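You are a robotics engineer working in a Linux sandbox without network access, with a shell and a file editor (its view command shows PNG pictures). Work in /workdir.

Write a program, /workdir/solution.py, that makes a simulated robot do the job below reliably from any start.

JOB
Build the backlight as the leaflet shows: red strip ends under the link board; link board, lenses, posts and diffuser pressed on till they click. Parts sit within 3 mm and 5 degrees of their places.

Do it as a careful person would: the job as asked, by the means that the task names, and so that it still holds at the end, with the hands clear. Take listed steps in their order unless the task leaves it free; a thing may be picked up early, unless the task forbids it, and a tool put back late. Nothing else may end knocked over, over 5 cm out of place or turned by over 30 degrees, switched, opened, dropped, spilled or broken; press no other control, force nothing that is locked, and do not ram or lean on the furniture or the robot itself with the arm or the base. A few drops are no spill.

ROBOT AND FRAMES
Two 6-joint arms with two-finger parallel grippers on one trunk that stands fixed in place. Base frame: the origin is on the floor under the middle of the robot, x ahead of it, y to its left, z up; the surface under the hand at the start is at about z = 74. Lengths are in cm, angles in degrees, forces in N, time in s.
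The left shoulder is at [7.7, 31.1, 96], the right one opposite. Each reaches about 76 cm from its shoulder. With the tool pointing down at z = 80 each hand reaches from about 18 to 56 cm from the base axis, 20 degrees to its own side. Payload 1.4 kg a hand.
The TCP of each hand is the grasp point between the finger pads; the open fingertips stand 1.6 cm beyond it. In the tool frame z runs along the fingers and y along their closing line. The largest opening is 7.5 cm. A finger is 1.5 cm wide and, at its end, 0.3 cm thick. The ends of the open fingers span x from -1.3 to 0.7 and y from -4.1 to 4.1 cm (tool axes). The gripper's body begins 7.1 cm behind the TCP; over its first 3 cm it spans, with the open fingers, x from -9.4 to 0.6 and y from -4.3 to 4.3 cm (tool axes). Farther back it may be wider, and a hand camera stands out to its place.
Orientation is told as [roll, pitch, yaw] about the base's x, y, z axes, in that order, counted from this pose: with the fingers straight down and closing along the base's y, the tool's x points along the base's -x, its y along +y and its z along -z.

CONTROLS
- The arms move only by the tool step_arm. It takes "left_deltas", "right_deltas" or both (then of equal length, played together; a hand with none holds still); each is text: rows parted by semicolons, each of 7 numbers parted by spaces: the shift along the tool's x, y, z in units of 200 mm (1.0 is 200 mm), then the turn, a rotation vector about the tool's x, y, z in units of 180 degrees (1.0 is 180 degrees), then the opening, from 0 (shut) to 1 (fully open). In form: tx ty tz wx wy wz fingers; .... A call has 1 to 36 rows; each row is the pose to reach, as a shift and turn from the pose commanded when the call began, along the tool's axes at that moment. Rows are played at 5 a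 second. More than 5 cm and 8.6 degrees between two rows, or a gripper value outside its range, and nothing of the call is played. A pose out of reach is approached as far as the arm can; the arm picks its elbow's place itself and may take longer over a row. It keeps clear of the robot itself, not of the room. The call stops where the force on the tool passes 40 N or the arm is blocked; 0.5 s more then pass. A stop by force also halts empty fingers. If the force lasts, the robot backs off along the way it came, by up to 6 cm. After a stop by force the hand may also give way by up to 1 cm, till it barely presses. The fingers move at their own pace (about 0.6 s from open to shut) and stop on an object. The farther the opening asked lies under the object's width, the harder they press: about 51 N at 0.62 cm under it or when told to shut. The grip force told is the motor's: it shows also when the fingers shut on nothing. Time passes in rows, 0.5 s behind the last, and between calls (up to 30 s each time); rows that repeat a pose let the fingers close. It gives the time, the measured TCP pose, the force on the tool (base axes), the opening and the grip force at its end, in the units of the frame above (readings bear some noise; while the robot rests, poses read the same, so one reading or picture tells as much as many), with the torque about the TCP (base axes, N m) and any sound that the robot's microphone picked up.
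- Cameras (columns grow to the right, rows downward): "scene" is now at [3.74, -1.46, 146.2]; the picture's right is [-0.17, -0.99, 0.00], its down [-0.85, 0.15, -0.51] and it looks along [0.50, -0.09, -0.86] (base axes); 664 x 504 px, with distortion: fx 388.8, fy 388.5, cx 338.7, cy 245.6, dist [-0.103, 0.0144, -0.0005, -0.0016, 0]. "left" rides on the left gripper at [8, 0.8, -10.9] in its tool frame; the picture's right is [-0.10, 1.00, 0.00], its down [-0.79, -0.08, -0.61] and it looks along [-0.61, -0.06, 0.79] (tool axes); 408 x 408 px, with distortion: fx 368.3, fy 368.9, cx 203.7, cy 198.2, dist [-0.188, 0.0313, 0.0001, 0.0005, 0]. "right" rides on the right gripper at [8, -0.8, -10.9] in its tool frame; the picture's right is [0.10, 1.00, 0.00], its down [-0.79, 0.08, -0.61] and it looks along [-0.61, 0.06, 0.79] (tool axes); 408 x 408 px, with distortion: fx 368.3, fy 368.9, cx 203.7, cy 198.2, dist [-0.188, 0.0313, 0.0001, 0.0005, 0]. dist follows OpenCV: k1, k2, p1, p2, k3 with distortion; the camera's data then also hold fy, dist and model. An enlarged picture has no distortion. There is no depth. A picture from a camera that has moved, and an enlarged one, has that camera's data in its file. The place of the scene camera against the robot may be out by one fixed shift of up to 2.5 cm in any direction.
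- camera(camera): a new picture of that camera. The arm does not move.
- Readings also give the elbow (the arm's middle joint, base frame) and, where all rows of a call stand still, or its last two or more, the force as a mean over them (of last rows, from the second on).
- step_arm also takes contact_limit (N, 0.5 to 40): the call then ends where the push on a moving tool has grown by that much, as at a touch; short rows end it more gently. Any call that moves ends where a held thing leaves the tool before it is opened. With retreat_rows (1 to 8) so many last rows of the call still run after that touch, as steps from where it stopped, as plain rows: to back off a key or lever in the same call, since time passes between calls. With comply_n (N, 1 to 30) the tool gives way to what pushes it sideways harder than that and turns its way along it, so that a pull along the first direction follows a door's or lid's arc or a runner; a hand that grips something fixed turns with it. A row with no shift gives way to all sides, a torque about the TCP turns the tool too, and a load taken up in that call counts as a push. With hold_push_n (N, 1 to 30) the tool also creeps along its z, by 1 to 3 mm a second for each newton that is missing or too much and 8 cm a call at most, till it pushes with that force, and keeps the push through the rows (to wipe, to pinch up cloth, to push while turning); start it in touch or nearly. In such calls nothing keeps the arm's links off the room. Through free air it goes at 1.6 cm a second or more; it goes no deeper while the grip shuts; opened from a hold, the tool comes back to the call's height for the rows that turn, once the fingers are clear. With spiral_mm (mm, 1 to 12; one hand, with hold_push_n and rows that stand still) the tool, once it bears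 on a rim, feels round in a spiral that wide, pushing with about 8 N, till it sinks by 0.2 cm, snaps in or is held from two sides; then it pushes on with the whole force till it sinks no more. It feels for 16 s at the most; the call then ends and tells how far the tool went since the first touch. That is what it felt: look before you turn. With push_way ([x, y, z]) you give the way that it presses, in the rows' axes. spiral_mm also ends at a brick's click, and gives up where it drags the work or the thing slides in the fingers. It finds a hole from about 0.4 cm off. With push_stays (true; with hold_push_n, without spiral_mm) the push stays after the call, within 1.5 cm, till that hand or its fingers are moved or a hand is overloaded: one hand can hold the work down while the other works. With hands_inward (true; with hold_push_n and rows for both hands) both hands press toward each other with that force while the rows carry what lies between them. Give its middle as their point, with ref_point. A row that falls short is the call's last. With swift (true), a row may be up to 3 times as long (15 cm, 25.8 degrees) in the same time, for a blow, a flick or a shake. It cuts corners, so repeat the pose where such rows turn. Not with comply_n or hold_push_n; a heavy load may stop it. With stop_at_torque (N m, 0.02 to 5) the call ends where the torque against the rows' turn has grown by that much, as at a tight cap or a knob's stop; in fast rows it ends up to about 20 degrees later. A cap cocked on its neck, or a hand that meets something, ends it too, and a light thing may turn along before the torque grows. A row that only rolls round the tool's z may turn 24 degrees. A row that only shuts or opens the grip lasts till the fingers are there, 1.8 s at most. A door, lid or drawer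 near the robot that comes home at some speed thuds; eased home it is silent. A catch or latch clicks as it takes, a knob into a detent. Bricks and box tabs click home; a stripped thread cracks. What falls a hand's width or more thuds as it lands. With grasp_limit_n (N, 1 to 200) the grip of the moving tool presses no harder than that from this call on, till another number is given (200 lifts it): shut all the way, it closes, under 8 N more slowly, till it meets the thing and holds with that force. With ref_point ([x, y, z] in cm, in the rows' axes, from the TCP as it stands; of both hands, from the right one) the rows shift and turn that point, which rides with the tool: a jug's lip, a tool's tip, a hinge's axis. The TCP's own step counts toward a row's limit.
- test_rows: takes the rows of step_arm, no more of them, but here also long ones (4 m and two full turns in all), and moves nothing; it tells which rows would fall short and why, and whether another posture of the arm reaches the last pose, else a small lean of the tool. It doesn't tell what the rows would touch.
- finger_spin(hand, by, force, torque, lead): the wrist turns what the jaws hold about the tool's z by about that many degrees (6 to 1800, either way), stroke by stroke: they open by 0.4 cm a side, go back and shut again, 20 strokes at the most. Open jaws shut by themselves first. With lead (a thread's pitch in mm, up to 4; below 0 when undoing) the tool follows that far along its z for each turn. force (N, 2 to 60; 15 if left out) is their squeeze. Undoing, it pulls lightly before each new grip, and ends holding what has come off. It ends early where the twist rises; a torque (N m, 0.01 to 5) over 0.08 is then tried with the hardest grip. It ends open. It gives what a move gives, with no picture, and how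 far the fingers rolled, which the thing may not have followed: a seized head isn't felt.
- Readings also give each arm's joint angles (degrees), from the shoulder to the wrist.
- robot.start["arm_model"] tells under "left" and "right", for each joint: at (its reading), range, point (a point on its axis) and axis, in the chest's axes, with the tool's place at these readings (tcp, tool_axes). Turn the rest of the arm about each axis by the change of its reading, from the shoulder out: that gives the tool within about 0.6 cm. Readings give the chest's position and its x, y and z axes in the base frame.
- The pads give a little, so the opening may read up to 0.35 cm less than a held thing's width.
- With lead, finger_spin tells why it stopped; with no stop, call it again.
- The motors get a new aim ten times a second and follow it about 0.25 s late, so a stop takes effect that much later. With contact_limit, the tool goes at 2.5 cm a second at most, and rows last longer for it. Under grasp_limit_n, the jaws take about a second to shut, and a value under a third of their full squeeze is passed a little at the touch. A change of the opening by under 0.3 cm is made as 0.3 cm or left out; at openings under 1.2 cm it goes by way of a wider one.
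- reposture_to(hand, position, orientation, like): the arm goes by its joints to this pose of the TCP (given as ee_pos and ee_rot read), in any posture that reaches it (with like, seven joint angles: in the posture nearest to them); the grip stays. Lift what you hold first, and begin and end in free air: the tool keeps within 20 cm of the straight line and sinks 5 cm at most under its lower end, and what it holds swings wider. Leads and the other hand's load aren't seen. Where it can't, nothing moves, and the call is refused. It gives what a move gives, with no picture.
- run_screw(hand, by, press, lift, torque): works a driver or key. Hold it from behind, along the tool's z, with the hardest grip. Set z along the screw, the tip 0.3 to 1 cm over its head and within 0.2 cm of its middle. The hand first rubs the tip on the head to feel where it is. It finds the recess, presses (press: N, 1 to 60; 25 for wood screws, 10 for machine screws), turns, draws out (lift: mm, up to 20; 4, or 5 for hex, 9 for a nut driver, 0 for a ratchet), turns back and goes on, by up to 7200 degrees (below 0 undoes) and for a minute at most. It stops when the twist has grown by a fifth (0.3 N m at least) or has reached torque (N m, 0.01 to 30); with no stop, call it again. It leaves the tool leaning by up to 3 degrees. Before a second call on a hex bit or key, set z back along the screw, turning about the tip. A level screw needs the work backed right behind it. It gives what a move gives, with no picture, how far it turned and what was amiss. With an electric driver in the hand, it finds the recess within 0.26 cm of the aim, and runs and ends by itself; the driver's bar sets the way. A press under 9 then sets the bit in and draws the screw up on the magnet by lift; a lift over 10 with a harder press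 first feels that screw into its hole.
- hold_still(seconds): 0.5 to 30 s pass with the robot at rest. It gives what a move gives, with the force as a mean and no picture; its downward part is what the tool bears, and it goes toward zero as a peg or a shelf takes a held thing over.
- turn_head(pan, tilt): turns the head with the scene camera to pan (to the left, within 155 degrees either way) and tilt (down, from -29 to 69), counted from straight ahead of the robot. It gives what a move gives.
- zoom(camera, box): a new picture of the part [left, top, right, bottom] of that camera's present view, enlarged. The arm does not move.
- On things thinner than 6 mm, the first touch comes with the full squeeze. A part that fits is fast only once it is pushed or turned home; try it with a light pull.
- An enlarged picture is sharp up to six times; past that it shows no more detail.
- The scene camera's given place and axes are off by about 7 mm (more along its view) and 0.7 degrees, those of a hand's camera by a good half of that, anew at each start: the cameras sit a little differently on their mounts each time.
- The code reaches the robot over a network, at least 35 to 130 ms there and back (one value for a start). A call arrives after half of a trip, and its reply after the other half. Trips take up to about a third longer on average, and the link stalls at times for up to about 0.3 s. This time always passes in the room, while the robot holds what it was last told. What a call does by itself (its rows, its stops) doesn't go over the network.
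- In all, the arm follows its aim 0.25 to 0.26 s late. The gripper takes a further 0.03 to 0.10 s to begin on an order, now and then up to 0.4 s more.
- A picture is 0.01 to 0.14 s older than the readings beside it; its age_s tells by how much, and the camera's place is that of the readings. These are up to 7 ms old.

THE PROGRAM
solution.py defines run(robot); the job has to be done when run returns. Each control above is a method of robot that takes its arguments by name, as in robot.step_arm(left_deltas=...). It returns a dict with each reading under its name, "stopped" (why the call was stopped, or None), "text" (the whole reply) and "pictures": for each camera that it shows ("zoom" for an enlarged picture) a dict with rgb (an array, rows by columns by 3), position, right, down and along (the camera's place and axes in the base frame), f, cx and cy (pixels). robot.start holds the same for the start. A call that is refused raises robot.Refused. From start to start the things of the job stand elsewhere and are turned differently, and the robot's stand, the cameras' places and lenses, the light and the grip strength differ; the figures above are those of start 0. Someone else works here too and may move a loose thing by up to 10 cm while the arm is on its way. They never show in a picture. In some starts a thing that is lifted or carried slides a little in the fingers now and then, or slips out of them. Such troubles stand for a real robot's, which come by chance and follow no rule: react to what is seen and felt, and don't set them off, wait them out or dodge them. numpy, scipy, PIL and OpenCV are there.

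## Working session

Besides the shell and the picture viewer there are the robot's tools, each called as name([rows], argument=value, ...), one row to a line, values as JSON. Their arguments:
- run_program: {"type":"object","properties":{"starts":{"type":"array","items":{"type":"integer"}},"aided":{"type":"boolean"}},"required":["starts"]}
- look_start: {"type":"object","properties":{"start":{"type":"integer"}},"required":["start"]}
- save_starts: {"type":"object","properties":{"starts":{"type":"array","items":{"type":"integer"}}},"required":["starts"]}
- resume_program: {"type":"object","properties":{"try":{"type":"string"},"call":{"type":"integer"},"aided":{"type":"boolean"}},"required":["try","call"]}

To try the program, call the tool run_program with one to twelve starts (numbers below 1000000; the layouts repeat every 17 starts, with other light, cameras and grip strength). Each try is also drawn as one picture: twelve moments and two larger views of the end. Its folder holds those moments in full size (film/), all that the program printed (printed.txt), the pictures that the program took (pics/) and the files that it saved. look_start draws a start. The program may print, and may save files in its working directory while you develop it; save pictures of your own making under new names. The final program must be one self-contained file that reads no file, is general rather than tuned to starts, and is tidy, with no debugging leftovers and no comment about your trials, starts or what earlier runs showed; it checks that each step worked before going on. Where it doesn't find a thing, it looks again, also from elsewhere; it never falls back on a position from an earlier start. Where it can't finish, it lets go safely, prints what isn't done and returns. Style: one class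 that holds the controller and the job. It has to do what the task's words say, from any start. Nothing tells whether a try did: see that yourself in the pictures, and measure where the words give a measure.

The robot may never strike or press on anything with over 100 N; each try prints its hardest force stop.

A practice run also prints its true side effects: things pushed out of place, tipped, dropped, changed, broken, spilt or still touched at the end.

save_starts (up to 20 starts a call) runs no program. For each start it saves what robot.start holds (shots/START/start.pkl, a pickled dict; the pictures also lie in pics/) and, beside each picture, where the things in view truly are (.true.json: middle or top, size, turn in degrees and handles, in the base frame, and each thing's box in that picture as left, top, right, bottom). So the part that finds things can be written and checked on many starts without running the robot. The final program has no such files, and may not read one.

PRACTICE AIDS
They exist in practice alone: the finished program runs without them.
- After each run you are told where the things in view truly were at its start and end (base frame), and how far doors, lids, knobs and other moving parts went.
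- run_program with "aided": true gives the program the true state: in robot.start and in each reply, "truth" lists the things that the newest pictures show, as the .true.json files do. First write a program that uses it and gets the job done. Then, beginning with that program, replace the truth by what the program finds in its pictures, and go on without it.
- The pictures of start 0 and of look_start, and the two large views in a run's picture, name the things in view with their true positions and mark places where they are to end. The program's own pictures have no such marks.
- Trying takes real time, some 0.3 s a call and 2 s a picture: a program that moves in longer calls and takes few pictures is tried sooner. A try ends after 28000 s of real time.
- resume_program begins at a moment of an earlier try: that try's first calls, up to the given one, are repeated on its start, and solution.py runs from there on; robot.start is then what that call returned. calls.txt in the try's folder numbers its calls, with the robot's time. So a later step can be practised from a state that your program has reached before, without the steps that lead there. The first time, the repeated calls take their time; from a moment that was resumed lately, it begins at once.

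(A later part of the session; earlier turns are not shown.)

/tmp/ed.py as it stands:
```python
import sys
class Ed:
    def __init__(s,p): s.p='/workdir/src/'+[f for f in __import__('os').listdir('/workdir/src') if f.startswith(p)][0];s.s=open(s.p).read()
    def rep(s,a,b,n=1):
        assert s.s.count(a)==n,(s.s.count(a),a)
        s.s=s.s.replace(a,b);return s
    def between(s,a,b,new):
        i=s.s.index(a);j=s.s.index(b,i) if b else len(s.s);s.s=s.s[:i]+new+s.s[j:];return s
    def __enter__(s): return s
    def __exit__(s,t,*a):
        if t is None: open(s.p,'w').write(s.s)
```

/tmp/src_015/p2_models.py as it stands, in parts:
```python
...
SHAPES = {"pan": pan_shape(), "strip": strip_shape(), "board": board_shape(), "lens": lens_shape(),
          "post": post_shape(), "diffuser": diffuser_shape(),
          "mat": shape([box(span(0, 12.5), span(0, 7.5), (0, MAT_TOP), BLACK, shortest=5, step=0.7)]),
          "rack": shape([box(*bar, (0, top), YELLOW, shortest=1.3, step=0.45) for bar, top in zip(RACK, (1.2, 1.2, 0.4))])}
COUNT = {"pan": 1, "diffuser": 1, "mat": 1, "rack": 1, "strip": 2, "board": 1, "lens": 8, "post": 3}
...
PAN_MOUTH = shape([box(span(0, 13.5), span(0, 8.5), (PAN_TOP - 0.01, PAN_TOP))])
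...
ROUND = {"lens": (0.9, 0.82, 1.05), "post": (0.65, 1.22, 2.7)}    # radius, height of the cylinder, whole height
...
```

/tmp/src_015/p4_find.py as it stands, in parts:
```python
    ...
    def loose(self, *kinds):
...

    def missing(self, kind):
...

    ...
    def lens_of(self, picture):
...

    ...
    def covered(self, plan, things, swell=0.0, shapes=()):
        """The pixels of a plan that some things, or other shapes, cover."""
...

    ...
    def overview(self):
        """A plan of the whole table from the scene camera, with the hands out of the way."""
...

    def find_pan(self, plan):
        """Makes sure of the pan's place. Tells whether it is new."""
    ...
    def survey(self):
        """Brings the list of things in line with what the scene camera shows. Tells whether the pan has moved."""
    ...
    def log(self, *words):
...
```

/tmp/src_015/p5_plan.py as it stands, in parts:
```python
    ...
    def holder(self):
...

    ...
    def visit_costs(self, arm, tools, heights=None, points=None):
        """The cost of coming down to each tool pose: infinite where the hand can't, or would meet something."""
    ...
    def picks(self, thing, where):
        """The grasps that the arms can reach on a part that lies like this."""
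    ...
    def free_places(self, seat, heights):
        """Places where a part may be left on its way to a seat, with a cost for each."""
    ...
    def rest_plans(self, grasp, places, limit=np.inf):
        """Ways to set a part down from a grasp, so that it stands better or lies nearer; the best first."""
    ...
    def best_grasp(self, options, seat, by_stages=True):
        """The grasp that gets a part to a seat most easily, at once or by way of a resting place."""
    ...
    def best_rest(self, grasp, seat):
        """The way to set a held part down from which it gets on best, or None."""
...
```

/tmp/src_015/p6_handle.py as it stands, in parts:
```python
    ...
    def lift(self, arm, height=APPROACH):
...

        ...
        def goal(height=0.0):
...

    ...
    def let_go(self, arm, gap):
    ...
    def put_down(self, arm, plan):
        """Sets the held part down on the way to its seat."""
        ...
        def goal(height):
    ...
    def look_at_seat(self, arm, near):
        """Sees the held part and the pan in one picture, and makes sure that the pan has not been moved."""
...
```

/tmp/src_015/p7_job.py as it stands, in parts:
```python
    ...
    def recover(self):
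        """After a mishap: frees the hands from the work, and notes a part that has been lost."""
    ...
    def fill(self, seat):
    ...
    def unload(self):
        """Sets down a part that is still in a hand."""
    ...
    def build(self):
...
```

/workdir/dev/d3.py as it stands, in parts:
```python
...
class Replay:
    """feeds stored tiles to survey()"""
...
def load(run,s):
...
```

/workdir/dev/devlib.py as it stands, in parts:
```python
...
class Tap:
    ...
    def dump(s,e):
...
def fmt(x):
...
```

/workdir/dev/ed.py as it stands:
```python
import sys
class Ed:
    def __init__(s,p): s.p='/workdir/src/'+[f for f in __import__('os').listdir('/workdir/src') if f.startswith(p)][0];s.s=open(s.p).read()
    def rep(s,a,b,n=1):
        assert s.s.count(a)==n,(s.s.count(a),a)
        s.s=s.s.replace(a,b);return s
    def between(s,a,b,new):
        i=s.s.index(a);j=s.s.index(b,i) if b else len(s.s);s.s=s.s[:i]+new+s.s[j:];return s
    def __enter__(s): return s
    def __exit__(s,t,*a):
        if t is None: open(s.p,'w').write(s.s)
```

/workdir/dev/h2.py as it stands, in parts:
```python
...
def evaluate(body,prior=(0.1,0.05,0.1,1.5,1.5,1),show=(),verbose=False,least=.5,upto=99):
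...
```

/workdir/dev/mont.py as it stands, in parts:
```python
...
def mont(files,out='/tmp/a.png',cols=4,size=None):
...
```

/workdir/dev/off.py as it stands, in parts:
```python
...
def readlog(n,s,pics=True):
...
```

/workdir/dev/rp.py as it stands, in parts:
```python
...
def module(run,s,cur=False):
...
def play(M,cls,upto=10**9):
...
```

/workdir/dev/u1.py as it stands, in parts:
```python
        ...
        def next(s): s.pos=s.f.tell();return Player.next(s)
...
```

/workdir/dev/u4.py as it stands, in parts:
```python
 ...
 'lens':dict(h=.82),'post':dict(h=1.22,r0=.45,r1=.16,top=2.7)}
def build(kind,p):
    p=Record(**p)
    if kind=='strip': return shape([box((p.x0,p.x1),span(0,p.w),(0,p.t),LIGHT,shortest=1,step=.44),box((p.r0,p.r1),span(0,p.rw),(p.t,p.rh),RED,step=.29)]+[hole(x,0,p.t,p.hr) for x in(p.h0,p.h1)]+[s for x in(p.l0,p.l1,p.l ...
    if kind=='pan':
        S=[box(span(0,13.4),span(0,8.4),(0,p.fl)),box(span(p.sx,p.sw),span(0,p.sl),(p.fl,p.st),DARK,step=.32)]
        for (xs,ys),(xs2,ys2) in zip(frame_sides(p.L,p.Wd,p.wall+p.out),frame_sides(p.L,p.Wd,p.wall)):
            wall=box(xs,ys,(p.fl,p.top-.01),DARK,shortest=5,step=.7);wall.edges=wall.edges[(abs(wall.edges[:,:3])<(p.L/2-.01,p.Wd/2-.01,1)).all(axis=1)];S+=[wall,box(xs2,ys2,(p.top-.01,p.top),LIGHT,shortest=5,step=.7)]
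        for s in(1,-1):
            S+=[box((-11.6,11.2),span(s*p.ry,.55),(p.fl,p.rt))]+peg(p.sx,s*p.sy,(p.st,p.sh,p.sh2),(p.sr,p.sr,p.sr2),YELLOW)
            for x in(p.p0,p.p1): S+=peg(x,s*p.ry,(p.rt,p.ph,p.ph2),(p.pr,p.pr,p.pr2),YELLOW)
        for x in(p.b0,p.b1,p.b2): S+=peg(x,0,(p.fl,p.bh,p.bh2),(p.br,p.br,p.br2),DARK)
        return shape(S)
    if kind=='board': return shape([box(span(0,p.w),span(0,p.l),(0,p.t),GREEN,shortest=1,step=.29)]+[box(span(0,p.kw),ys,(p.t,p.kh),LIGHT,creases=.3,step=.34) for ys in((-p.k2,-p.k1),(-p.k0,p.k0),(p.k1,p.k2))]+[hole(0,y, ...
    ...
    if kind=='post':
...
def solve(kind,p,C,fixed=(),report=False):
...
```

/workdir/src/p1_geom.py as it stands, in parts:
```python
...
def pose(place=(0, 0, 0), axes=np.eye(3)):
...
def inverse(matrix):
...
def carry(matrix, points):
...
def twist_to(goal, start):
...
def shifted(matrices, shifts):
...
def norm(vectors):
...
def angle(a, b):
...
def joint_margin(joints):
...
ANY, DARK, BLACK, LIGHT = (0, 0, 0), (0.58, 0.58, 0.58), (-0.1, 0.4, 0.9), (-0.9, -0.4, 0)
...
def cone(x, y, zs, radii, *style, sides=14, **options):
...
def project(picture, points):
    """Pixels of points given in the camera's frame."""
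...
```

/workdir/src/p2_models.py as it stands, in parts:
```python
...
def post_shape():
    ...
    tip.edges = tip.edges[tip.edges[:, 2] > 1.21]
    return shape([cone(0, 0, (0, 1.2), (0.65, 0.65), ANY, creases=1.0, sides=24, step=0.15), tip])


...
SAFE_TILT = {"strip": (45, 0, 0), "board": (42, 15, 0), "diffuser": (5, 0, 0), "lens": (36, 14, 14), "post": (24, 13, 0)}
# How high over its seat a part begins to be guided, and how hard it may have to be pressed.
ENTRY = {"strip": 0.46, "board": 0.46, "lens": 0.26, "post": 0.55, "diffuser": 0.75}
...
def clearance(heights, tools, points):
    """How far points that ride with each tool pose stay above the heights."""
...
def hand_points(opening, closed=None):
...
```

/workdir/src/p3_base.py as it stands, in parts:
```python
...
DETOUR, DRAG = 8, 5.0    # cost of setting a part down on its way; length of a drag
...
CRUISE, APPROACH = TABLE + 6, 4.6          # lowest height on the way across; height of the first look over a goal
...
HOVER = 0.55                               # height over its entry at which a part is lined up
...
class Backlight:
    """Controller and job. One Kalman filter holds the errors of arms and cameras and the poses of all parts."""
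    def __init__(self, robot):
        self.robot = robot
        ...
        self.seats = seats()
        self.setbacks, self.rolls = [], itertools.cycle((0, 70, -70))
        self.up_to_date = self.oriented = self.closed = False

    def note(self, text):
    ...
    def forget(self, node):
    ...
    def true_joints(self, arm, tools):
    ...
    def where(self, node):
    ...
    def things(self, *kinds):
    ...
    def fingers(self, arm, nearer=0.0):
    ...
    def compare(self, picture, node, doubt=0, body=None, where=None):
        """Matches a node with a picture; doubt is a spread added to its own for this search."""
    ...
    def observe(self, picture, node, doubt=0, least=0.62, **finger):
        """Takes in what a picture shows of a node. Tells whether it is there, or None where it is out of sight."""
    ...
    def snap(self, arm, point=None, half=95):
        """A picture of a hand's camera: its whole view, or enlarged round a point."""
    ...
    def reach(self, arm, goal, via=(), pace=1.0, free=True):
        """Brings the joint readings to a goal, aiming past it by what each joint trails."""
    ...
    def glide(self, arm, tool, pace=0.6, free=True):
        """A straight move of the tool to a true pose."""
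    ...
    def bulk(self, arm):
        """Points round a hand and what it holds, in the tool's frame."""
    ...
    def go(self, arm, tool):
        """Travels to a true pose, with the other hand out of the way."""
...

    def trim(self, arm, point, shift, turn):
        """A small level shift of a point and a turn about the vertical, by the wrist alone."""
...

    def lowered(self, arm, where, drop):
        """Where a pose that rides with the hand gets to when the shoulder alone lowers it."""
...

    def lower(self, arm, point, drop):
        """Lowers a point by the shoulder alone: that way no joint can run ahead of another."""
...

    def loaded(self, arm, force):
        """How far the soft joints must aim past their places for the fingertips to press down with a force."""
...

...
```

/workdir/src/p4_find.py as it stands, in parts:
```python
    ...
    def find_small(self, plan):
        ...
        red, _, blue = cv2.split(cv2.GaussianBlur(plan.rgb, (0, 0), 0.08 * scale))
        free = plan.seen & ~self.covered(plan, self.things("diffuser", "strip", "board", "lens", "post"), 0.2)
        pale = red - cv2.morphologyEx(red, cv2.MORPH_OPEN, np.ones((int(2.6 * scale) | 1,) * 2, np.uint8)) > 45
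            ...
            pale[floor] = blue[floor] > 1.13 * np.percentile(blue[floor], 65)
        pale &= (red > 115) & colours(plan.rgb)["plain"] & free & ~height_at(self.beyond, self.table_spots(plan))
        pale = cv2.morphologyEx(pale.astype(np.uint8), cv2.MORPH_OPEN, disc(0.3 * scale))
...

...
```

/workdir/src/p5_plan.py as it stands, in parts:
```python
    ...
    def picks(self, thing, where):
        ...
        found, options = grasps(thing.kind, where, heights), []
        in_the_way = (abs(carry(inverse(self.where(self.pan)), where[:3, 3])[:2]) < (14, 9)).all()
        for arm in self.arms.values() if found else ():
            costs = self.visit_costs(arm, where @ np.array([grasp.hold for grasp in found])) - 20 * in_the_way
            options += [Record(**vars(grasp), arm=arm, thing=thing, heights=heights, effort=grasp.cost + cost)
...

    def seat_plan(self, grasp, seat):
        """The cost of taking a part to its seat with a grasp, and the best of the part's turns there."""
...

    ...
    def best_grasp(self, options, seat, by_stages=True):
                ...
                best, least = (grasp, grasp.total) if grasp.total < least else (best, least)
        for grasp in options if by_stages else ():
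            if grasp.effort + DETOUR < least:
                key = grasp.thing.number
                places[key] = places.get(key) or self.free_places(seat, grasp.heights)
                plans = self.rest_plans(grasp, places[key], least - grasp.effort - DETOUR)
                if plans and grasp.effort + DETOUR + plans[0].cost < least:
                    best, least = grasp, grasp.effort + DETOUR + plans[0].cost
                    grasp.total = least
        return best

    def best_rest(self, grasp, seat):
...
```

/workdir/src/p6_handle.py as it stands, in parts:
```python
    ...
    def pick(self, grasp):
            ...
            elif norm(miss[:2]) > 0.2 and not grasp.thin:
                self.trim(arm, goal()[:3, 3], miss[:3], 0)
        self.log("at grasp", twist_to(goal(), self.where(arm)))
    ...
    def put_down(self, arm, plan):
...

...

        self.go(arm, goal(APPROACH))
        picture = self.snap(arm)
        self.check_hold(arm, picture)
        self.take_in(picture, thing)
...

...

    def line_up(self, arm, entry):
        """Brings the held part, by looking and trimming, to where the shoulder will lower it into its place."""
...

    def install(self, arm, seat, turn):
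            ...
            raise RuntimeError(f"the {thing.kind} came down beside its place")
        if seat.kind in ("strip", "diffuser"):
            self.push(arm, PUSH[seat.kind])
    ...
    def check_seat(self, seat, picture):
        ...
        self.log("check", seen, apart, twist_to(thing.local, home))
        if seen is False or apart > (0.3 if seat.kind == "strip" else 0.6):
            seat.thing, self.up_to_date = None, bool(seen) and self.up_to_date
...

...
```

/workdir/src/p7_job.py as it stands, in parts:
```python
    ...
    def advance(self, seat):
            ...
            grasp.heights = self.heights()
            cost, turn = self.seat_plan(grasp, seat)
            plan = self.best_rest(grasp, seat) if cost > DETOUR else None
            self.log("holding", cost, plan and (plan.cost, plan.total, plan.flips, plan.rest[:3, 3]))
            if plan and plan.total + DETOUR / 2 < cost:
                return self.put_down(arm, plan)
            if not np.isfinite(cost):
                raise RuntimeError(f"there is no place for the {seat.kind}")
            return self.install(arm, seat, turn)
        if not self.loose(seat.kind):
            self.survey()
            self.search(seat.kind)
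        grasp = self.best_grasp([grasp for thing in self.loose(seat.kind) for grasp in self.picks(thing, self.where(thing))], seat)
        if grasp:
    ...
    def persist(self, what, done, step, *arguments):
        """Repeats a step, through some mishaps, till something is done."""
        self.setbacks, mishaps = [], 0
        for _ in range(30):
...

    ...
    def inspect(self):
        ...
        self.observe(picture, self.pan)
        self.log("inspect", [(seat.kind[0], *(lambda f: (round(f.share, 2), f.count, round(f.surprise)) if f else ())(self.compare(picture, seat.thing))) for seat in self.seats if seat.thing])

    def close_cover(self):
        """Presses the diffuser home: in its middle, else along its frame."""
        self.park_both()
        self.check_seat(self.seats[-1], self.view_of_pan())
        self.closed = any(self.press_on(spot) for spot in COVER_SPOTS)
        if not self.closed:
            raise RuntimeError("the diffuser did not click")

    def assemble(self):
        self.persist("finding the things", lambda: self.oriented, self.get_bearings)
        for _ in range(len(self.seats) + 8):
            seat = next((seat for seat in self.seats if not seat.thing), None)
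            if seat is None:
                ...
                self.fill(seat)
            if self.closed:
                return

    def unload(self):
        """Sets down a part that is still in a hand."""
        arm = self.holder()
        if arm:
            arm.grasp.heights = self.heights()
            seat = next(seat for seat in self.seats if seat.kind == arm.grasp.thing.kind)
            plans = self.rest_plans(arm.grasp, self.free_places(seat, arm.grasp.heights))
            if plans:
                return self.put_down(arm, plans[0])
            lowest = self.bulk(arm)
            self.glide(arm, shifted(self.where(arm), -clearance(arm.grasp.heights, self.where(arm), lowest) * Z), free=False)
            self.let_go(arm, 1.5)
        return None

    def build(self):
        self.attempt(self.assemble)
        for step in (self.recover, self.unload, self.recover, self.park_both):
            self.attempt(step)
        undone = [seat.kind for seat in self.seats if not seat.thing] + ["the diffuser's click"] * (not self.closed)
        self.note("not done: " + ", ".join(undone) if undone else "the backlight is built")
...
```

```bash
cd /workdir/dev; cat > h4.py <<'EOF'
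from h2 import *
evaluate(SHAPES[sys.argv[1]],verbose=len(sys.argv)>2,upto=24)
EOF
(python3 h4.py strip v > /tmp/h4a.txt &); for k in board lens post; do python3 h4.py $k; done; sleep 15; cut -c1-200 /tmp/h4a.txt | awk 'NF>8'
```

```text
n 37 median [ 0.87 -0.1   0.04  0.    0.22] mad [0.08 0.05 0.09 0.04 0.33] bad 0.00
n 222 median [ 0.96 -0.05  0.02  0.03  0.03] mad [0.04 0.06 0.07 0.06 0.75] bad 0.00
n 68 median [ 0.93 -0.16  0.06  0.01  0.17] mad [0.03 0.08 0.07 0.05 0.35] bad 0.10
17 38 1.0/.0/1 1.0/.0/-1 1.0/-.2/-1 1.0/-.2/-1 1.0/-.1/-1 1.0/-.1/-1 1.0/-.1/-1 1.0/-.1/0 1.0/-.1/1
17 96 .9/.0/0 1.0/.0/0 1.0/-.1/1 1.0/-.1/-0 1.0/-.1/-0 1.0/-.1/-0 1.0/-.1/0 1.0/.0/0
17 130 1.0/.0/0 1.0/.0/-0 1.0/-.1/-0 1.0/-.1/-0 1.0/-.1/-0 1.0/-.1/1 1.0/-.1/1 1.0/-.1/1
18 67 1.0/.0/-1 1.0/.0/-0 1.0/-.1/0 1.0/-.1/0 1.0/-.0/-0 1.0/-.1/1 1.0/-.1/1 1.0/-.1/1 1.0/-.1/0
20 39 1.0/.0/1 1.0/.0/-0 1.0/-.0/-0 1.0/.0/-0 1.0/-.0/-1 1.0/-.0/-1 1.0/-.0/-1 1.0/-.1/-1 1.0/-.1/0
20 92 1.0/.0/-1 .9/.0/-1 1.0/-.2/-1 1.0/-.2/-0 1.0/-.1/-1 1.0/-.2/-0 1.0/-.0/0 1.0/-.1/0 1.0/-.0/0 1.0/.0/-0
22 39 1.0/.0/0 1.0/.0/0 1.0/-.1/-0 1.0/-.0/-0 1.0/-.1/-0 1.0/-.1/-0 1.0/-.2/-0 1.0/.0/-0
22 74 .9/.0/0 .9/.0/-2 1.0/-.5/1 1.0/-.4/1 1.0/-.3/0 1.0/-.2/1 1.0/-.2/0
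22 126 .9/.0/0 1.0/.0/-0 1.0/-.0/0 1.0/-.1/0 1.0/-.1/0 1.0/-.0/-0 1.0/-.0/-0 .9/-.1/0
26 39 1.0/.0/-0 1.0/.0/0 1.0/-.2/0 1.0/-.2/-1 1.0/-.2/0 1.0/-.2/-0 1.0/-.2/-0 1.0/-.2/-0
26 94 1.0/.0/0 1.0/.0/0 1.0/-.1/-1 1.0/-.2/-1 1.0/-.2/-1 1.0/-.1/0 1.0/.0/0
30 39 1.0/.0/-0 1.0/.0/-1 1.0/-.2/0 1.0/-.1/-0 1.0/-.1/-0 1.0/-.1/-0 1.0/-.1/-0 1.0/-.1/1 1.0/.0/1
30 75 .9/.0/0 .9/.0/-1 1.0/-.2/-0 1.0/-.2/-0 1.0/-.2/-0 1.0/-.1/-0 .9/.0/0
30 106 1.0/.0/0 1.0/.0/-0 1.0/-.1/1 1.0/-.2/-1 .9/-.2/-0 .9/-.1/-0 .9/-.2/-0 .9/-.1/-1 .9/-.1/-1 .9/.0/-0
30 163 .9/.0/1 1.0/.0/1 1.0/-.1/-0 .9/-.2/-0 .9/-.1/-0 .9/-.1/-0 1.0/.0/0
33 58 1.0/.0/0 .9/.0/1 1.0/-.0/-0 1.0/-.1/-0 1.0/-.1/1 1.0/.0/0 1.0/-.1/0 1.0/-.0/-0 1.0/.0/-0 1.0/.1/-0 .9/.0/-1 1.0/-.0/-0 1.0/-.1/-0 1.0/-.0/-0 1.0/-.0/-1 1.0/-.0/-1 1.0/.0/-1 .9/.0/-1 1.0/-.1/-1 1
33 138 .8/.0/-0 1.0/.0/1 1.0/-.0/1 .9/.0/1 .9/.0/2 .9/-.0/2 .9/-.0/0 .9/.0/2 .9/-.0/0 .9/-.0/1 1.0/.0/1
n 122 median [ 0.99 -0.1  -0.02  0.03 -0.11] mad [0.02 0.08 0.05 0.04 0.51] bad 0.02
```

```bash
cd /workdir/dev; grep -h inspect ../runs/015_*/dev.txt | cut -c1-200; python3 story.py 15:18,20,22,26 | cut -c1-700; cat q9.py
```

```text
157 206 inspect ((s 0.97 222 1) (s 0.97 219 3))
97 127 inspect ((s 0.97 222 1) (s 0.98 221 3))
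123 163 inspect ((s 0.98 222 0) (s 0.96 218 0))
160 208 inspect ((s 0.96 227 1) (s 0.96 223 3))
150 216 inspect ((s 0.96 223 1) (s 0.95 220 2))
== 18 svM sv 
 S0@29/55s L 
 S1@54/85s L sv 
 B2@97/127s R <108:something keeps fingers from board> L <114:board does not lie as it did> L p8.00 * p14.00 
 L3@143/199s L p8.00 * p14.00 
 L4@171/229s L p8.00 * p14.00 
 L5@197/261s R <200:lens does not lie as it did> R <223:lens came down beside its place> p8.00 * p14.00 
 L6@240/315s R * p8.00 
 L7@267/343s L * p8.00 
 L8@293/378s L <317:lens came down beside its place> p8.00 * p14.00 
 L9@338/427s L p8.00 * p14.00 
 L10@365/461s L * p8.00 
 P11@397/496s L v R p8.00 p14.00 p20.00 p26.00 <446:right arm stopped: stopped in row 6 (r> p32.00 <447:post did not click> <452:post has turned in fingers> p8.00 p14.00 p20.00 p26.00 p32.00 <468:right arm stopped: stopped in row 4 (r> p35.30 <469:post did not click> p8.00 p14.00 p20.00 p26.00 <487:right arm stopped: stopped in row 6 (r> p32.00 <488:right arm stopped: stopped in row 11 (> p38.00 <489:post did not click> p8.00 p14.00 p20.00 p26.00 <507:right arm stopped: stopped in row 7 (r> p32.00 <508:right arm stopped: stopped in row 10 (> p38.00 <509:post did not click> p8.00 p14.00 p20.00 p26.00 <527:right arm stopped: stopped in row 6 (r> p32.00 <528:right arm stopped: stopped in row 12
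== 20 svM sv 
 S0@29/53s R 
 S1@60/93s R <71:right arm stopped: stopped in row 10 (> sv L sv 
 B2@123/163s R <135:board has turned in fingers> v R p8.00 p14.00 p20.00 p26.00 <174:right arm stopped: stopped in row 5 (r> p32.00 <175:right arm stopped: stopped in row 9 (r> p38.00 <176:board did not click> p8.00 p14.00 * p20.00 
 L3@195/268s R p8.00 * p14.00 
 L4@225/302s R <227:lens does not lie as it did> sv L p8.00 * p14.00 
 L5@267/355s R p8.00 * p14.00 
 L6@300/402s R * p8.00 
 L7@326/441s L <362:lens can't be lined up> * p8.00 
 L8@382/506s L p8.00 * p14.00 
 L9@415/546s L <427:fingers missed lens> sv L <465:lens came down beside its place> * p8.00 
 L10@481/623s L * p8.00 
 P11@510/660s L v R <536:post needs another grasp> R <551:post has turned in fingers> v <561:post does not lie as it did> sv{lens:-1,post:1} L <586:post has turned in fingers> <590:post has turned in fingers> <591:there is no place for post> <592:there is no place for post> <593:there is no place for post> <594:there is no place for post> <595:there is no place for post> <596:gave up on a post> <603:not done: post, post, post, diffuser, >
== 22 svM sv 
 S0@29/54s L <52:strip does not go down> v R 
 S1@91/137s L <106:left arm stopped: stopped in row 6 (le> sv L sv sv 
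 B2@160/208s L p8.00 p14.00 p20.00 p26.00 * <185:left arm stopped: stopped in row 7 (le> p32.00 
 L3@188/246s R <224:lens can't be lined up> p8.00 * p14.00 
 L4@246/311s R <279:lens can't be lined up> * p8.00 
 L5@306/371s R p8.00 * p14.00 
 L6@343/411s R <345:lens needs another grasp> R <349:lens does not lie as it did> sv R <369:something keeps fingers from lens> sv R <381:lens does not lie as it did> R <384:right arm stopped: a pose is out of re> R <389:lens does not lie as it did> sv L * p8.00 
 L7@427/534s L * p8.00 
 L8@452/564s L p8.00 * p14.00 
 L9@481/596s L * p8.00 
 L10@512/631s R * p8.00 
 P11@539/670s L <553:post has turned in fingers> v L <582:post came down beside its place> <586:post has turned in fingers> <608:post can't be lined up> v R <658:post came down beside its place> <662:post has turned in fingers> <666:pan is not where it was> svM <686:post came down beside its place> <712:post can't be lined up> <728:post came down beside its place> <730:gave up on a post> v <740:post does not lie as it did> <743:not done: post, post, post, diffuser, >
== 26 svM sv 
 S0@29/53s R 
 S1@58/94s L v R <105:strip does not go down> v R sv 
 B2@150/216s R p8.00 p14.00 * p20.00 
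 L3@180/257s R p8.00 p14.00 p20.00 <207:lens did not click> <209:right arm stopped: stopped in row 5 (r> <212:lens has left fingers> sv{lens:1} R * <253:lens can't be lined up> <274:lens can't be lined up> <295:lens can't be lined up> v R <336:lens can't be lined up> <357:lens can't be lined up> <378:lens can't be lined up> v R <413:lens came down beside its place> <434:lens can't be lined up> <436:gave up on a lens> v <449:not done: lens, lens, lens, lens, lens>
"""state of an old run at a call -> survey with the present code"""
import rp,sys
from d3 import *
run_,st,n=int(sys.argv[1]),sys.argv[2],int(sys.argv[3])
M=rp.module(run_,st);o=rp.play(M,M.Dev,n-6)
L=readlog(run_,st);print([e[0] for e in L[n-5:n+1]])
d=Backlight.__new__(Backlight);d.__dict__.update(o.__dict__);d.robot=Replay(L[0][2],[e[2]['pictures']['zoom'] for e in L[n-5:n+1]]);d.park=lambda a:None
d.log=lambda *a:print('   ',*map(fmt,a)) if a[0]!='guess' or a[-1]>.4 else 0
ov=d.overview;P=[]
d.overview=lambda:P.append(ov()) or P[-1]
d.survey();print({k:d.missing(k) for k in COUNT})
for t in d.loose('lens','post'): print(t.kind,d.where(t)[:3,3],angle(d.where(t)[:3,2],Z))
T={}
for e in L[n-5:n+1]:
    for t in truth(e[2]): T[(t['name'],tuple(t['centre']))]=t
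print([(t['centre'],t['tilt']) for t in T.values() if 'lens' in t['name']])
cv2.imwrite('/tmp/a.png',draw(P[0],[d.compare(P[0],t) for t in d.things('lens','post')],2)[500:1800,300:1300])
pickle.dump((P[0].rgb,d.covered(P[0],(),0,[(PAN_MOUTH,d.where(d.pan))]),d.covered(P[0],d.things('strip','board','lens','post'),.2)),open('/tmp/pl.pk','wb'))
```

```bash
cd /workdir/dev; grep -h "SURVEY" ../runs/015_start{18,20,22,26}/dev.txt | cut -c1-60; cat > u7.py <<'EOF'
import rp,sys
from d3 import *
ims=[];OUT=[]
for a in sys.argv[1:]:
    st,n=a.split(':');n=int(n)
    M=rp.module(15,st);o=rp.play(M,M.Dev,n-6);L=readlog(15,st)
    d=Backlight.__new__(Backlight);d.__dict__.update(o.__dict__);d.robot=None
    tiles=[e[2]['pictures']['zoom'] for e in L[n-5:n+1]]
    pickle.dump((d.__dict__,L[0][2],tiles),open('/tmp/state_%s_%d.pk'%(st,n),'wb'))
EOF
python3 u7.py 20:567 22:673 26:218 20:433 2>&1 | tail -3
```

```text
9 8 SURVEY moved True {}
29 55 SURVEY moved False {}
96 127 SURVEY moved False {}
9 7 SURVEY moved True {}
29 53 SURVEY moved False {}
81 116 SURVEY moved False {}
122 163 SURVEY moved False {}
236 314 SURVEY moved False {}
437 568 SURVEY moved False {}
570 749 SURVEY moved False {'lens': -1, 'post': 1}
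9 8 SURVEY moved True {}
29 54 SURVEY moved False {}
116 163 SURVEY moved False {}
133 181 SURVEY moved False {}
159 208 SURVEY moved False {}
359 433 SURVEY moved False {}
379 460 SURVEY moved False {}
398 497 SURVEY moved False {}
674 851 SURVEY moved True {}
9 6 SURVEY moved True {}
29 53 SURVEY moved False {}
149 216 SURVEY moved False {}
221 301 SURVEY moved False {'lens': 1}
    tiles=[e[2]['pictures']['zoom'] for e in L[n-5:n+1]]
           ~~~~~~~~~~~~~~~~^^^^^^^^
KeyError: 'zoom'
```

```bash
cd /workdir/dev; python3 u7.py 20:570 26:221 & cd /workdir/dev; python3 u7.py 22:674 20:437; wait
cat > u8.py <<'EOF'
import sys
from d3 import *
def state(name):
    D,start,tiles=pickle.load(open('/tmp/state_%s.pk'%name,'rb'));d=Backlight.__new__(Backlight);d.__dict__.update(D);d.robot=Replay(start,tiles);d.park=lambda a:None
    ov=d.overview;d.P=[];d.overview=lambda:d.P.append(ov()) or d.P[-1];return d
if __name__=='__main__':
    ims=[]
    for name in sys.argv[1:]:
        d=state(name);p=d.overview();d.find_pan(p);u,v=project(p,carry(inverse(d.lens_of(p)),d.where(d.pan)[:3,3]+2*Z)).astype(int)
        c=p.rgb[v-160:v+160,u-160:u+160];g=cv2.GaussianBlur(c,(0,0),.8);r=np.clip((g[...,0]/g[...,2]-.7)*600,0,255)
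        ims+=[np.clip(c,0,255).astype(np.uint8)[...,::-1],np.dstack([r]*3).astype(np.uint8)]
    mont(ims[::2]+ims[1::2],cols=4,size=480)
EOF
python3 u8.py 20_570 26_221 22_674 20_437
```

```text
/workdir/dev/u7.py:9: DeprecationWarning: Pickle, copy, and deepcopy support will be removed from itertools in Python 3.14.
  pickle.dump((d.__dict__,L[0][2],tiles),open('/tmp/state_%s_%d.pk'%(st,n),'wb'))
/workdir/dev/u7.py:9: DeprecationWarning: Pickle, copy, and deepcopy support will be removed from itertools in Python 3.14.
  pickle.dump((d.__dict__,L[0][2],tiles),open('/tmp/state_%s_%d.pk'%(st,n),'wb'))
/workdir/dev/u8.py:4: DeprecationWarning: Pickle, copy, and deepcopy support will be removed from itertools in Python 3.14.
  D,start,tiles=pickle.load(open('/tmp/state_%s.pk'%name,'rb'));d=Backlight.__new__(Backlight);d.__dict__.update(D);d.robot=Replay(start,tiles);d.park=lambda a:None
```

View /tmp/a.png

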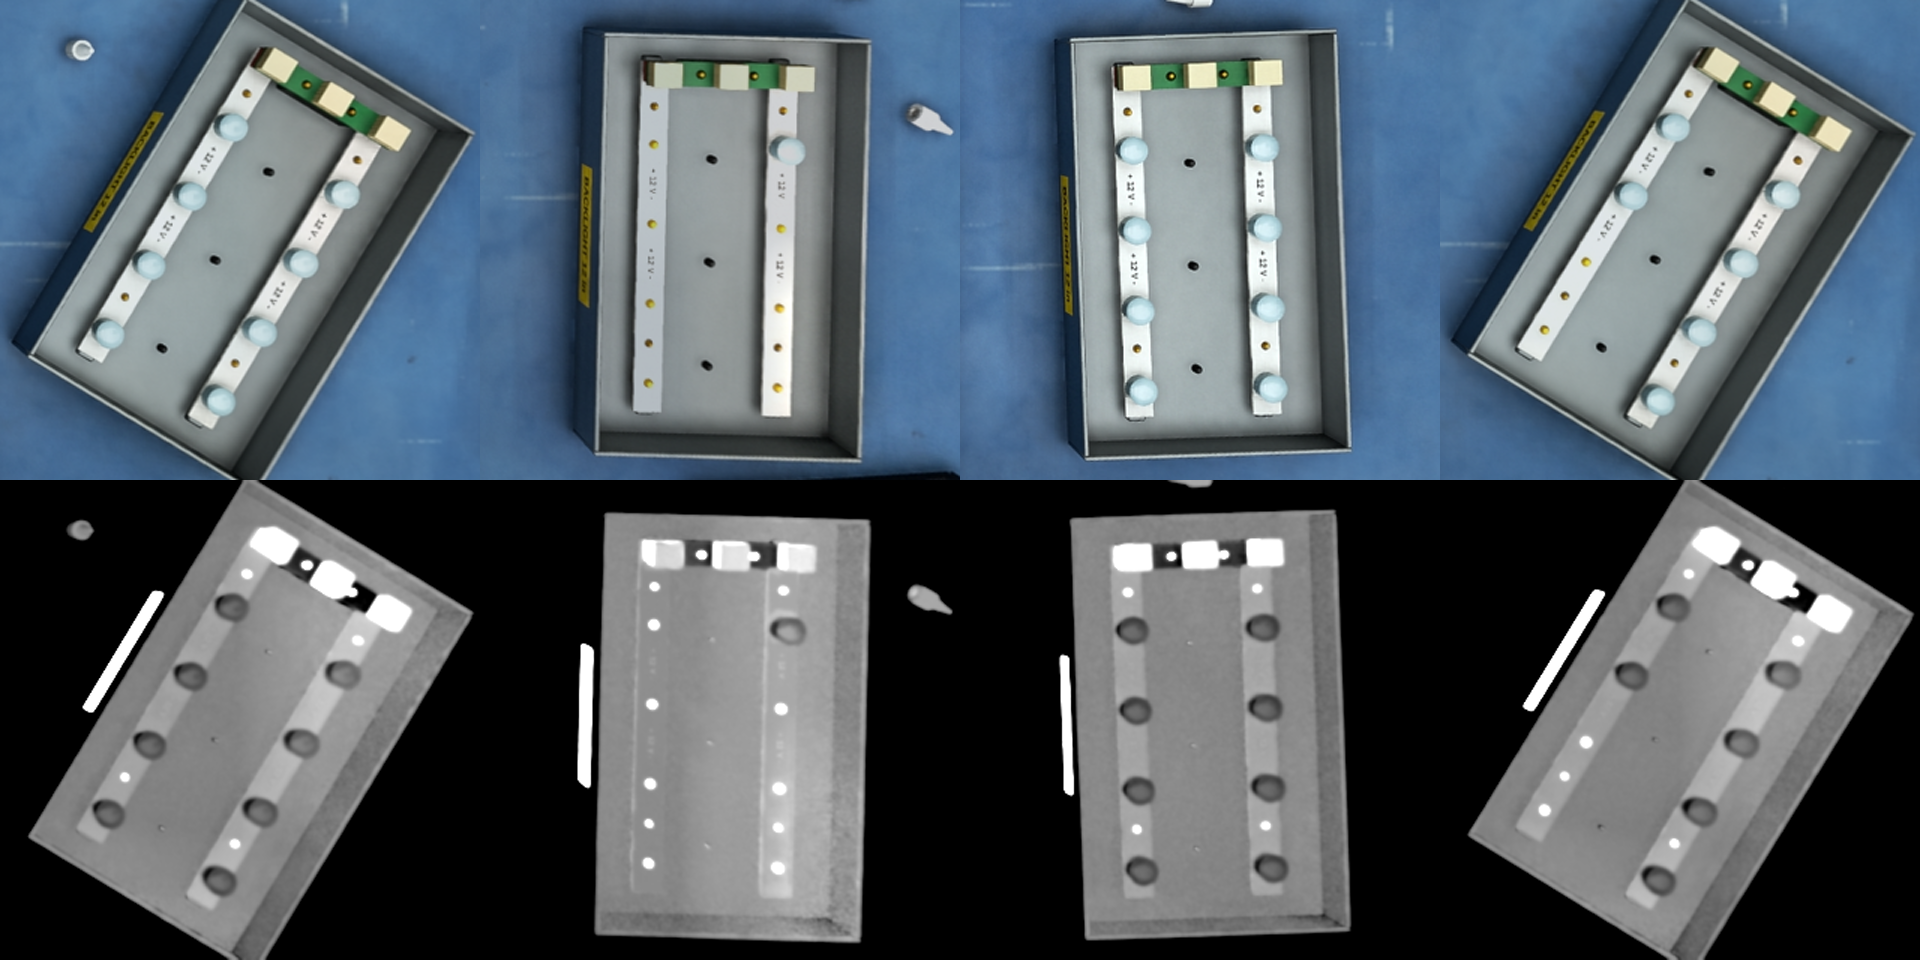

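```bash
cd /workdir/dev; cat > /tmp/e.py <<'EOF'
from ed import Ed
with Ed('p2') as e:
    e.between("# How high over its seat a part begins","PUSH =",'''# How high over its seat a part begins to be guided, how high it stays till it is pressed, and how hard that may take.
ENTRY = {"strip": 0.5, "board": 0.5, "lens": 0.28, "post": 0.55, "diffuser": 0.75}
UNPRESSED = {"strip": 0.08, "board": 0.18, "lens": 0.16, "post": 0.16, "diffuser": 0.2}
''')
    e.rep("cone(0, 0, (0, 1.2), (0.65, 0.65), ANY","cone(0, 0, (0, 1.2), (0.655, 0.655), ANY")
with Ed('p3') as e:
    e.between("    def trim(","    def lowered(",'''    def trim(self, arm, point, miss, drop=0.0):
        """Takes out a small level miss of a point by the wrist alone, while the shoulder may lower it."""
        levers = self.levers(arm, point)
        rows = levers[[0, 1, 5], 3:] * [[1], [1], [0.1]]
        change = np.linalg.solve(rows.T @ rows + 1e-4 * np.eye(3), rows.T @ (miss[0], miss[1], 0.1 * miss[5]))
        self.reach(arm, arm.joints + np.r_[0, -drop / levers[2, 1], 0, change], 	pace=0.4 if drop else 1, free=not drop)

'''.replace('\t',''))
    e.between("    def lower(self","    def loaded(","")
    e.rep("self.setbacks, self.rolls = [], itertools.cycle((0, 70, -70))","self.setbacks, self.detour, self.rolls = [], DETOUR, itertools.cycle((0, 70, -70))")
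with Ed('p4') as e:
    e.between('''        free = plan.seen & ~self.covered(plan, self.things("diffuser", "strip"''','''        pale &= (red > 115)''','''        free = plan.seen & ~self.covered(plan, self.things("diffuser", "board", "lens", "post") + self.loose("strip"), 0.2)
        pale = red - cv2.morphologyEx(red, cv2.MORPH_OPEN, np.ones((int(2.6 * scale) | 1,) * 2, np.uint8)) > 45
        strips = self.covered(plan, self.things("strip"), 0.2) & free
        floor = self.covered(plan, (), 0, [(PAN_MOUTH, self.where(self.pan))]) & free & ~strips
        if floor.any():
            pale[floor] = blue[floor] > 1.13 * np.percentile(blue[floor], 65)
        if strips.any():    # on a white strip a lens stands out by its tint
            tint = (blue / (red + 1))[strips]
            pale[strips] = tint > 1.045 * np.median(tint)
''')
with Ed('p5') as e:
    e.rep('''        in_the_way = (abs(carry(inverse(self.where(self.pan)), where[:3, 3])[:2]) < (14, 9)).all()
''','')
    e.rep(" - 20 * in_the_way","")
    e.rep('''    def seat_plan(''','''    def candidates(self, kind):
        """The grasps on the loose parts of a kind; parts that lie in the pan come first."""
        options = {False: [], True: []}
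        for thing in self.loose(kind):
            in_pan = (abs(carry(inverse(self.where(self.pan)), self.where(thing)[:3, 3])[:2]) < (14, 9)).all()
            options[in_pan] += self.picks(thing, self.where(thing))
        return options[True] or options[False]

    def seat_plan(''')
    e.between("        for grasp in options if by_stages","        return best\n",'''        for grasp in options if by_stages else ():
            ahead = grasp.effort + self.detour
            if ahead < least:
                key = grasp.thing.number
                places[key] = places.get(key) or self.free_places(seat, grasp.heights)
                plans = self.rest_plans(grasp, places[key], least - ahead)
                if plans and ahead + plans[0].cost < least:
                    best = grasp
                    grasp.total = least = ahead + plans[0].cost
''')
with Ed('p6') as e:
    e.rep("self.trim(arm, goal()[:3, 3], miss[:3], 0)","self.trim(arm, goal()[:3, 3], miss * (1, 1, 0, 0, 0, 0))")
    e.rep('''        self.go(arm, goal(APPROACH))
        picture = self.snap(arm)
''','''        self.detour += DETOUR
        self.go(arm, goal(APPROACH))
        picture = self.snap(arm)
''')
    e.between("    def line_up(","        if seat.kind in (\"strip\", \"diffuser\"):",'''    def miss(self, thing, goal, where):
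        """The twist that takes a part from a pose to its goal, and how far that moves the part's holes sideways."""
        twist = twist_to(goal, where) * (1, 1, 1, 1, 1, thing.kind not in ROUND)
        return twist, norm(twist[:2]) + np.radians(abs(twist[5])) * 0.6 * SHAPES[thing.kind].radius

    def line_up(self, arm, entry):
        """Brings the held part, by looking and trimming, to where the shoulder will lower it into its place."""
        thing = arm.grasp.thing
        for attempt in range(8):
            self.look_at_seat(arm, near=True)
            where = self.where(thing)
            height = where[2, 3] - entry()[2, 3]
            miss, aside = self.miss(thing, entry(), self.lowered(arm, where, height))
            self.log("miss", height, miss)
            slant = norm(miss[3:5]) / (1 + 0.15 * attempt)
            if not 0.15 < height < 0.9 or norm(miss[:2]) > 0.5 or slant > (1.1 if SHAPES[thing.kind].radius > 6 else 3):
                if height < 0.9:
                    self.lift(arm, 1.2)
                self.glide(arm, self.lowered(arm, entry(), -HOVER) @ inverse(thing.local))
            elif aside > 0.07 + 0.03 * attempt:
                self.trim(arm, where[:3, 3], miss)
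            else:
                return
        raise RuntimeError(f"the {thing.kind} can't be lined up")

    def ease_in(self, arm, goal):
        """Lowers the held part by the shoulder alone; if it lands on top of its pins, slides it till it drops over them."""
        thing, clicks = arm.grasp.thing, self.clicks
        miss, drop = np.zeros(6), twist_to(self.where(thing), goal())[2] + 0.1
        for gain in (0, 1.6, 2.2, 2.8, 3.4):
            self.trim(arm, self.where(thing)[:3, 3], gain * miss, drop)
            self.log("down", twist_to(self.where(thing), goal()))
            self.look_at_seat(arm, near=True)
            miss, aside = self.miss(thing, goal(), self.where(thing))
            self.log("seen down", -miss)
            if self.clicks > clicks or np.hypot(aside, min(miss[2], 0)) < (0.5 if thing.kind == "diffuser" else 0.22):
                return
            if aside > 0.8 or miss[2] < -0.8:
                self.up_to_date = False
                break
            miss, drop = np.clip(miss, -1 / max(gain, 1), 1 / max(gain, 1)), 0.25
        raise RuntimeError(f"the {thing.kind} came down beside its place")

    def install(self, arm, seat, turn):
        """Takes the held part to its seat, presses it home and lets go."""
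        thing = arm.grasp.thing

        def place(height=ENTRY[seat.kind]):
            return shifted(self.where(self.pan) @ seat.local @ turn, height * Z)

        self.setbacks.append(place(0) @ inverse(thing.local))
        self.go(arm, place(APPROACH) @ inverse(thing.local))
        self.look_at_seat(arm, near=False)
        tool = place(0) @ inverse(thing.local)
        if (clearance(self.heights(), tool, hand_points(arm.grasp.width)) < -0.3
                or joint_margin(self.true_joints(arm, tool)) < 0.3):
            raise RuntimeError(f"the {thing.kind} has turned in the fingers")
        self.glide(arm, shifted(self.lowered(arm, place(), -HOVER), 0.9 * Z) @ inverse(thing.local))
        self.look_at_seat(arm, near=True)
        self.glide(arm, self.lowered(arm, place(), -HOVER) @ inverse(thing.local))
        self.line_up(arm, place)
        before = self.clicks
        self.ease_in(arm, lambda: place(UNPRESSED[seat.kind]))
''')
    e.rep("apart > (0.3 if seat.kind","apart > (0.36 if seat.kind")
with Ed('p7') as e:
    e.between("            cost, turn = self.seat_plan","        if not self.loose(seat.kind):",'''            cost, turn = self.seat_plan(grasp, seat)
            plan = self.best_rest(grasp, seat) if cost > self.detour else None
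            self.log("holding", cost, plan and (plan.cost, plan.total, plan.flips, plan.rest[:3, 3]))
            if plan and plan.total + self.detour - DETOUR / 2 < cost:
                return self.put_down(arm, plan)
            return self.install(arm, seat, turn) if np.isfinite(cost) else self.unload()
''')
    e.rep("self.best_grasp([grasp for thing in self.loose(seat.kind) for grasp in self.picks(thing, self.where(thing))], seat)","self.best_grasp(self.candidates(seat.kind), seat)")
    e.rep("self.setbacks, mishaps = [], 0","self.setbacks, self.detour, mishaps = [], DETOUR, 0")
    e.between("        self.log(\"inspect\"","    def close_cover",'''        self.log("inspect", [(seat.kind[0], *(lambda f: (round(f.share, 2), f.count, round(f.surprise)) if f else ())(self.compare(picture, seat.thing))) for seat in self.seats if seat.thing])
        for seat in self.seats:
            if seat.thing and self.observe(picture, seat.thing, least=0.7 if seat.kind == "strip" else 0.4) is False:
                self.note(f"a {seat.kind} has left its place")
                self.forget(seat.thing)
                seat.thing, self.up_to_date = None, False

''')
    e.between("            seat = next((seat for seat in self.seats if not","            if self.closed:",'''            if self.next_seat() and self.next_seat().kind in ("board", "diffuser"):
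                self.attempt(self.inspect)
            if self.next_seat():
                self.fill(self.next_seat())
            elif not self.attempt(self.close_cover):
                self.recover()
''')
    e.rep("    def assemble(self):",'''    def next_seat(self):
        return next((seat for seat in self.seats if not seat.thing), None)

    def assemble(self):''')
    e.between("    def unload(","    def build(",'''    def unload(self):
        """Lays a part that is still in a hand on a free place, as it hangs in the fingers."""
        arm = self.holder()
        if arm:
            thing, heights = arm.grasp.thing, self.heights()
            places = self.free_places(next(seat for seat in self.seats if seat.kind == thing.kind), heights)
            tools = self.where(arm)[None]
            if len(places.poses):
                tools = places.poses @ pose(axes=self.where(thing)[:3, :3]) @ inverse(thing.local)
            tools[:, 2, 3] -= clearance(heights, tools, self.bulk(arm))
            tool = tools[self.visit_costs(arm, tools).argmin()]
            self.go(arm, shifted(tool, APPROACH * Z))
            self.glide(arm, tool, free=False)
            self.let_go(arm, 1.2)
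            self.forget(thing)
            self.up_to_date = False
            self.lift(arm)

''')
EOF
PYTHONPATH=. python3 /tmp/e.py; cat > u9.py <<'EOF'
from u8 import *
for name in sys.argv[1:]:
  for drop in(0,1):
    d=state(name);d.log=lambda *a:None
    if drop:
        for s in d.seats:
            if s.kind=='lens' and s.thing: d.forget(s.thing);s.thing=None
    for t in d.loose('lens','post'): d.forget(t)
    d.survey();P=inverse(d.where(d.pan));print(name,{k:d.missing(k) for k in COUNT if d.missing(k)},[fmt((*carry(P,d.where(t)[:3,3]),angle(d.where(t)[:3,2],Z))) for t in d.loose('lens','post') if (abs(carry(P,d.where(t)[:3,3])[:2])<(14,9)).all()])
    if not drop: print('   seated',[(lambda f:round(float(f.share),2) if f else None)(d.compare(d.P[0],s.thing)) for s in d.seats if s.thing])
EOF
python3 u9.py 20_570 26_221 22_674 20_437 2>&1 | grep -v -i deprec
```

```text
20_570 {} []
   seated [0.95, 0.97, 0.7, 0.93, 0.96, 0.97, 1.0, 0.92, 0.96, 0.97, 0.94]
20_570 {} ['(-6.04 -4.27 1.31 0.35)', '(-0.84 -4.22 1.30 0.58)', '(4.37 -4.18 1.29 0.46)', '(9.58 -4.14 1.28 0.46)', '(4.36 4.24 1.26 0.42)', '(-0.86 4.22 1.26 0.21)', '(9.57 4.27 1.25 1.14)', '(-6.08 4.20 1.26 0.83)']
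26_221 {} ['(-5.96 4.28 1.27 0.71)']
   seated [0.99, 0.98, 0.62]
26_221 {} ['(-5.96 4.28 1.27 0.71)']
22_674 {} []
   seated [1.0, 0.98, 0.72, 0.97, 0.91, 0.97, 0.92, 1.0, 1.0, 0.94, 0.95]
22_674 {} ['(-6.07 -4.23 1.28 0.45)', '(-0.87 -4.21 1.28 1.47)', '(-0.77 4.20 1.28 2.88)', '(-5.98 4.24 1.28 1.26)', '(9.55 -4.18 1.29 1.51)', '(4.35 -4.20 1.29 1.09)', '(9.65 4.21 1.28 1.55)', '(4.45 4.24 1.28 1.13)']
20_437 {} []
   seated [0.95, 0.96, 0.66, 0.92, 0.97, 0.97, 0.96, 0.96, 1.0]
20_437 {} ['(-6.07 -4.19 1.30 0.47)', '(-0.86 -4.18 1.30 0.54)', '(4.35 4.24 1.27 0.48)', '(-0.86 4.21 1.27 1.00)', '(9.57 4.27 1.26 1.00)', '(-6.08 4.18 1.27 0.92)']
```

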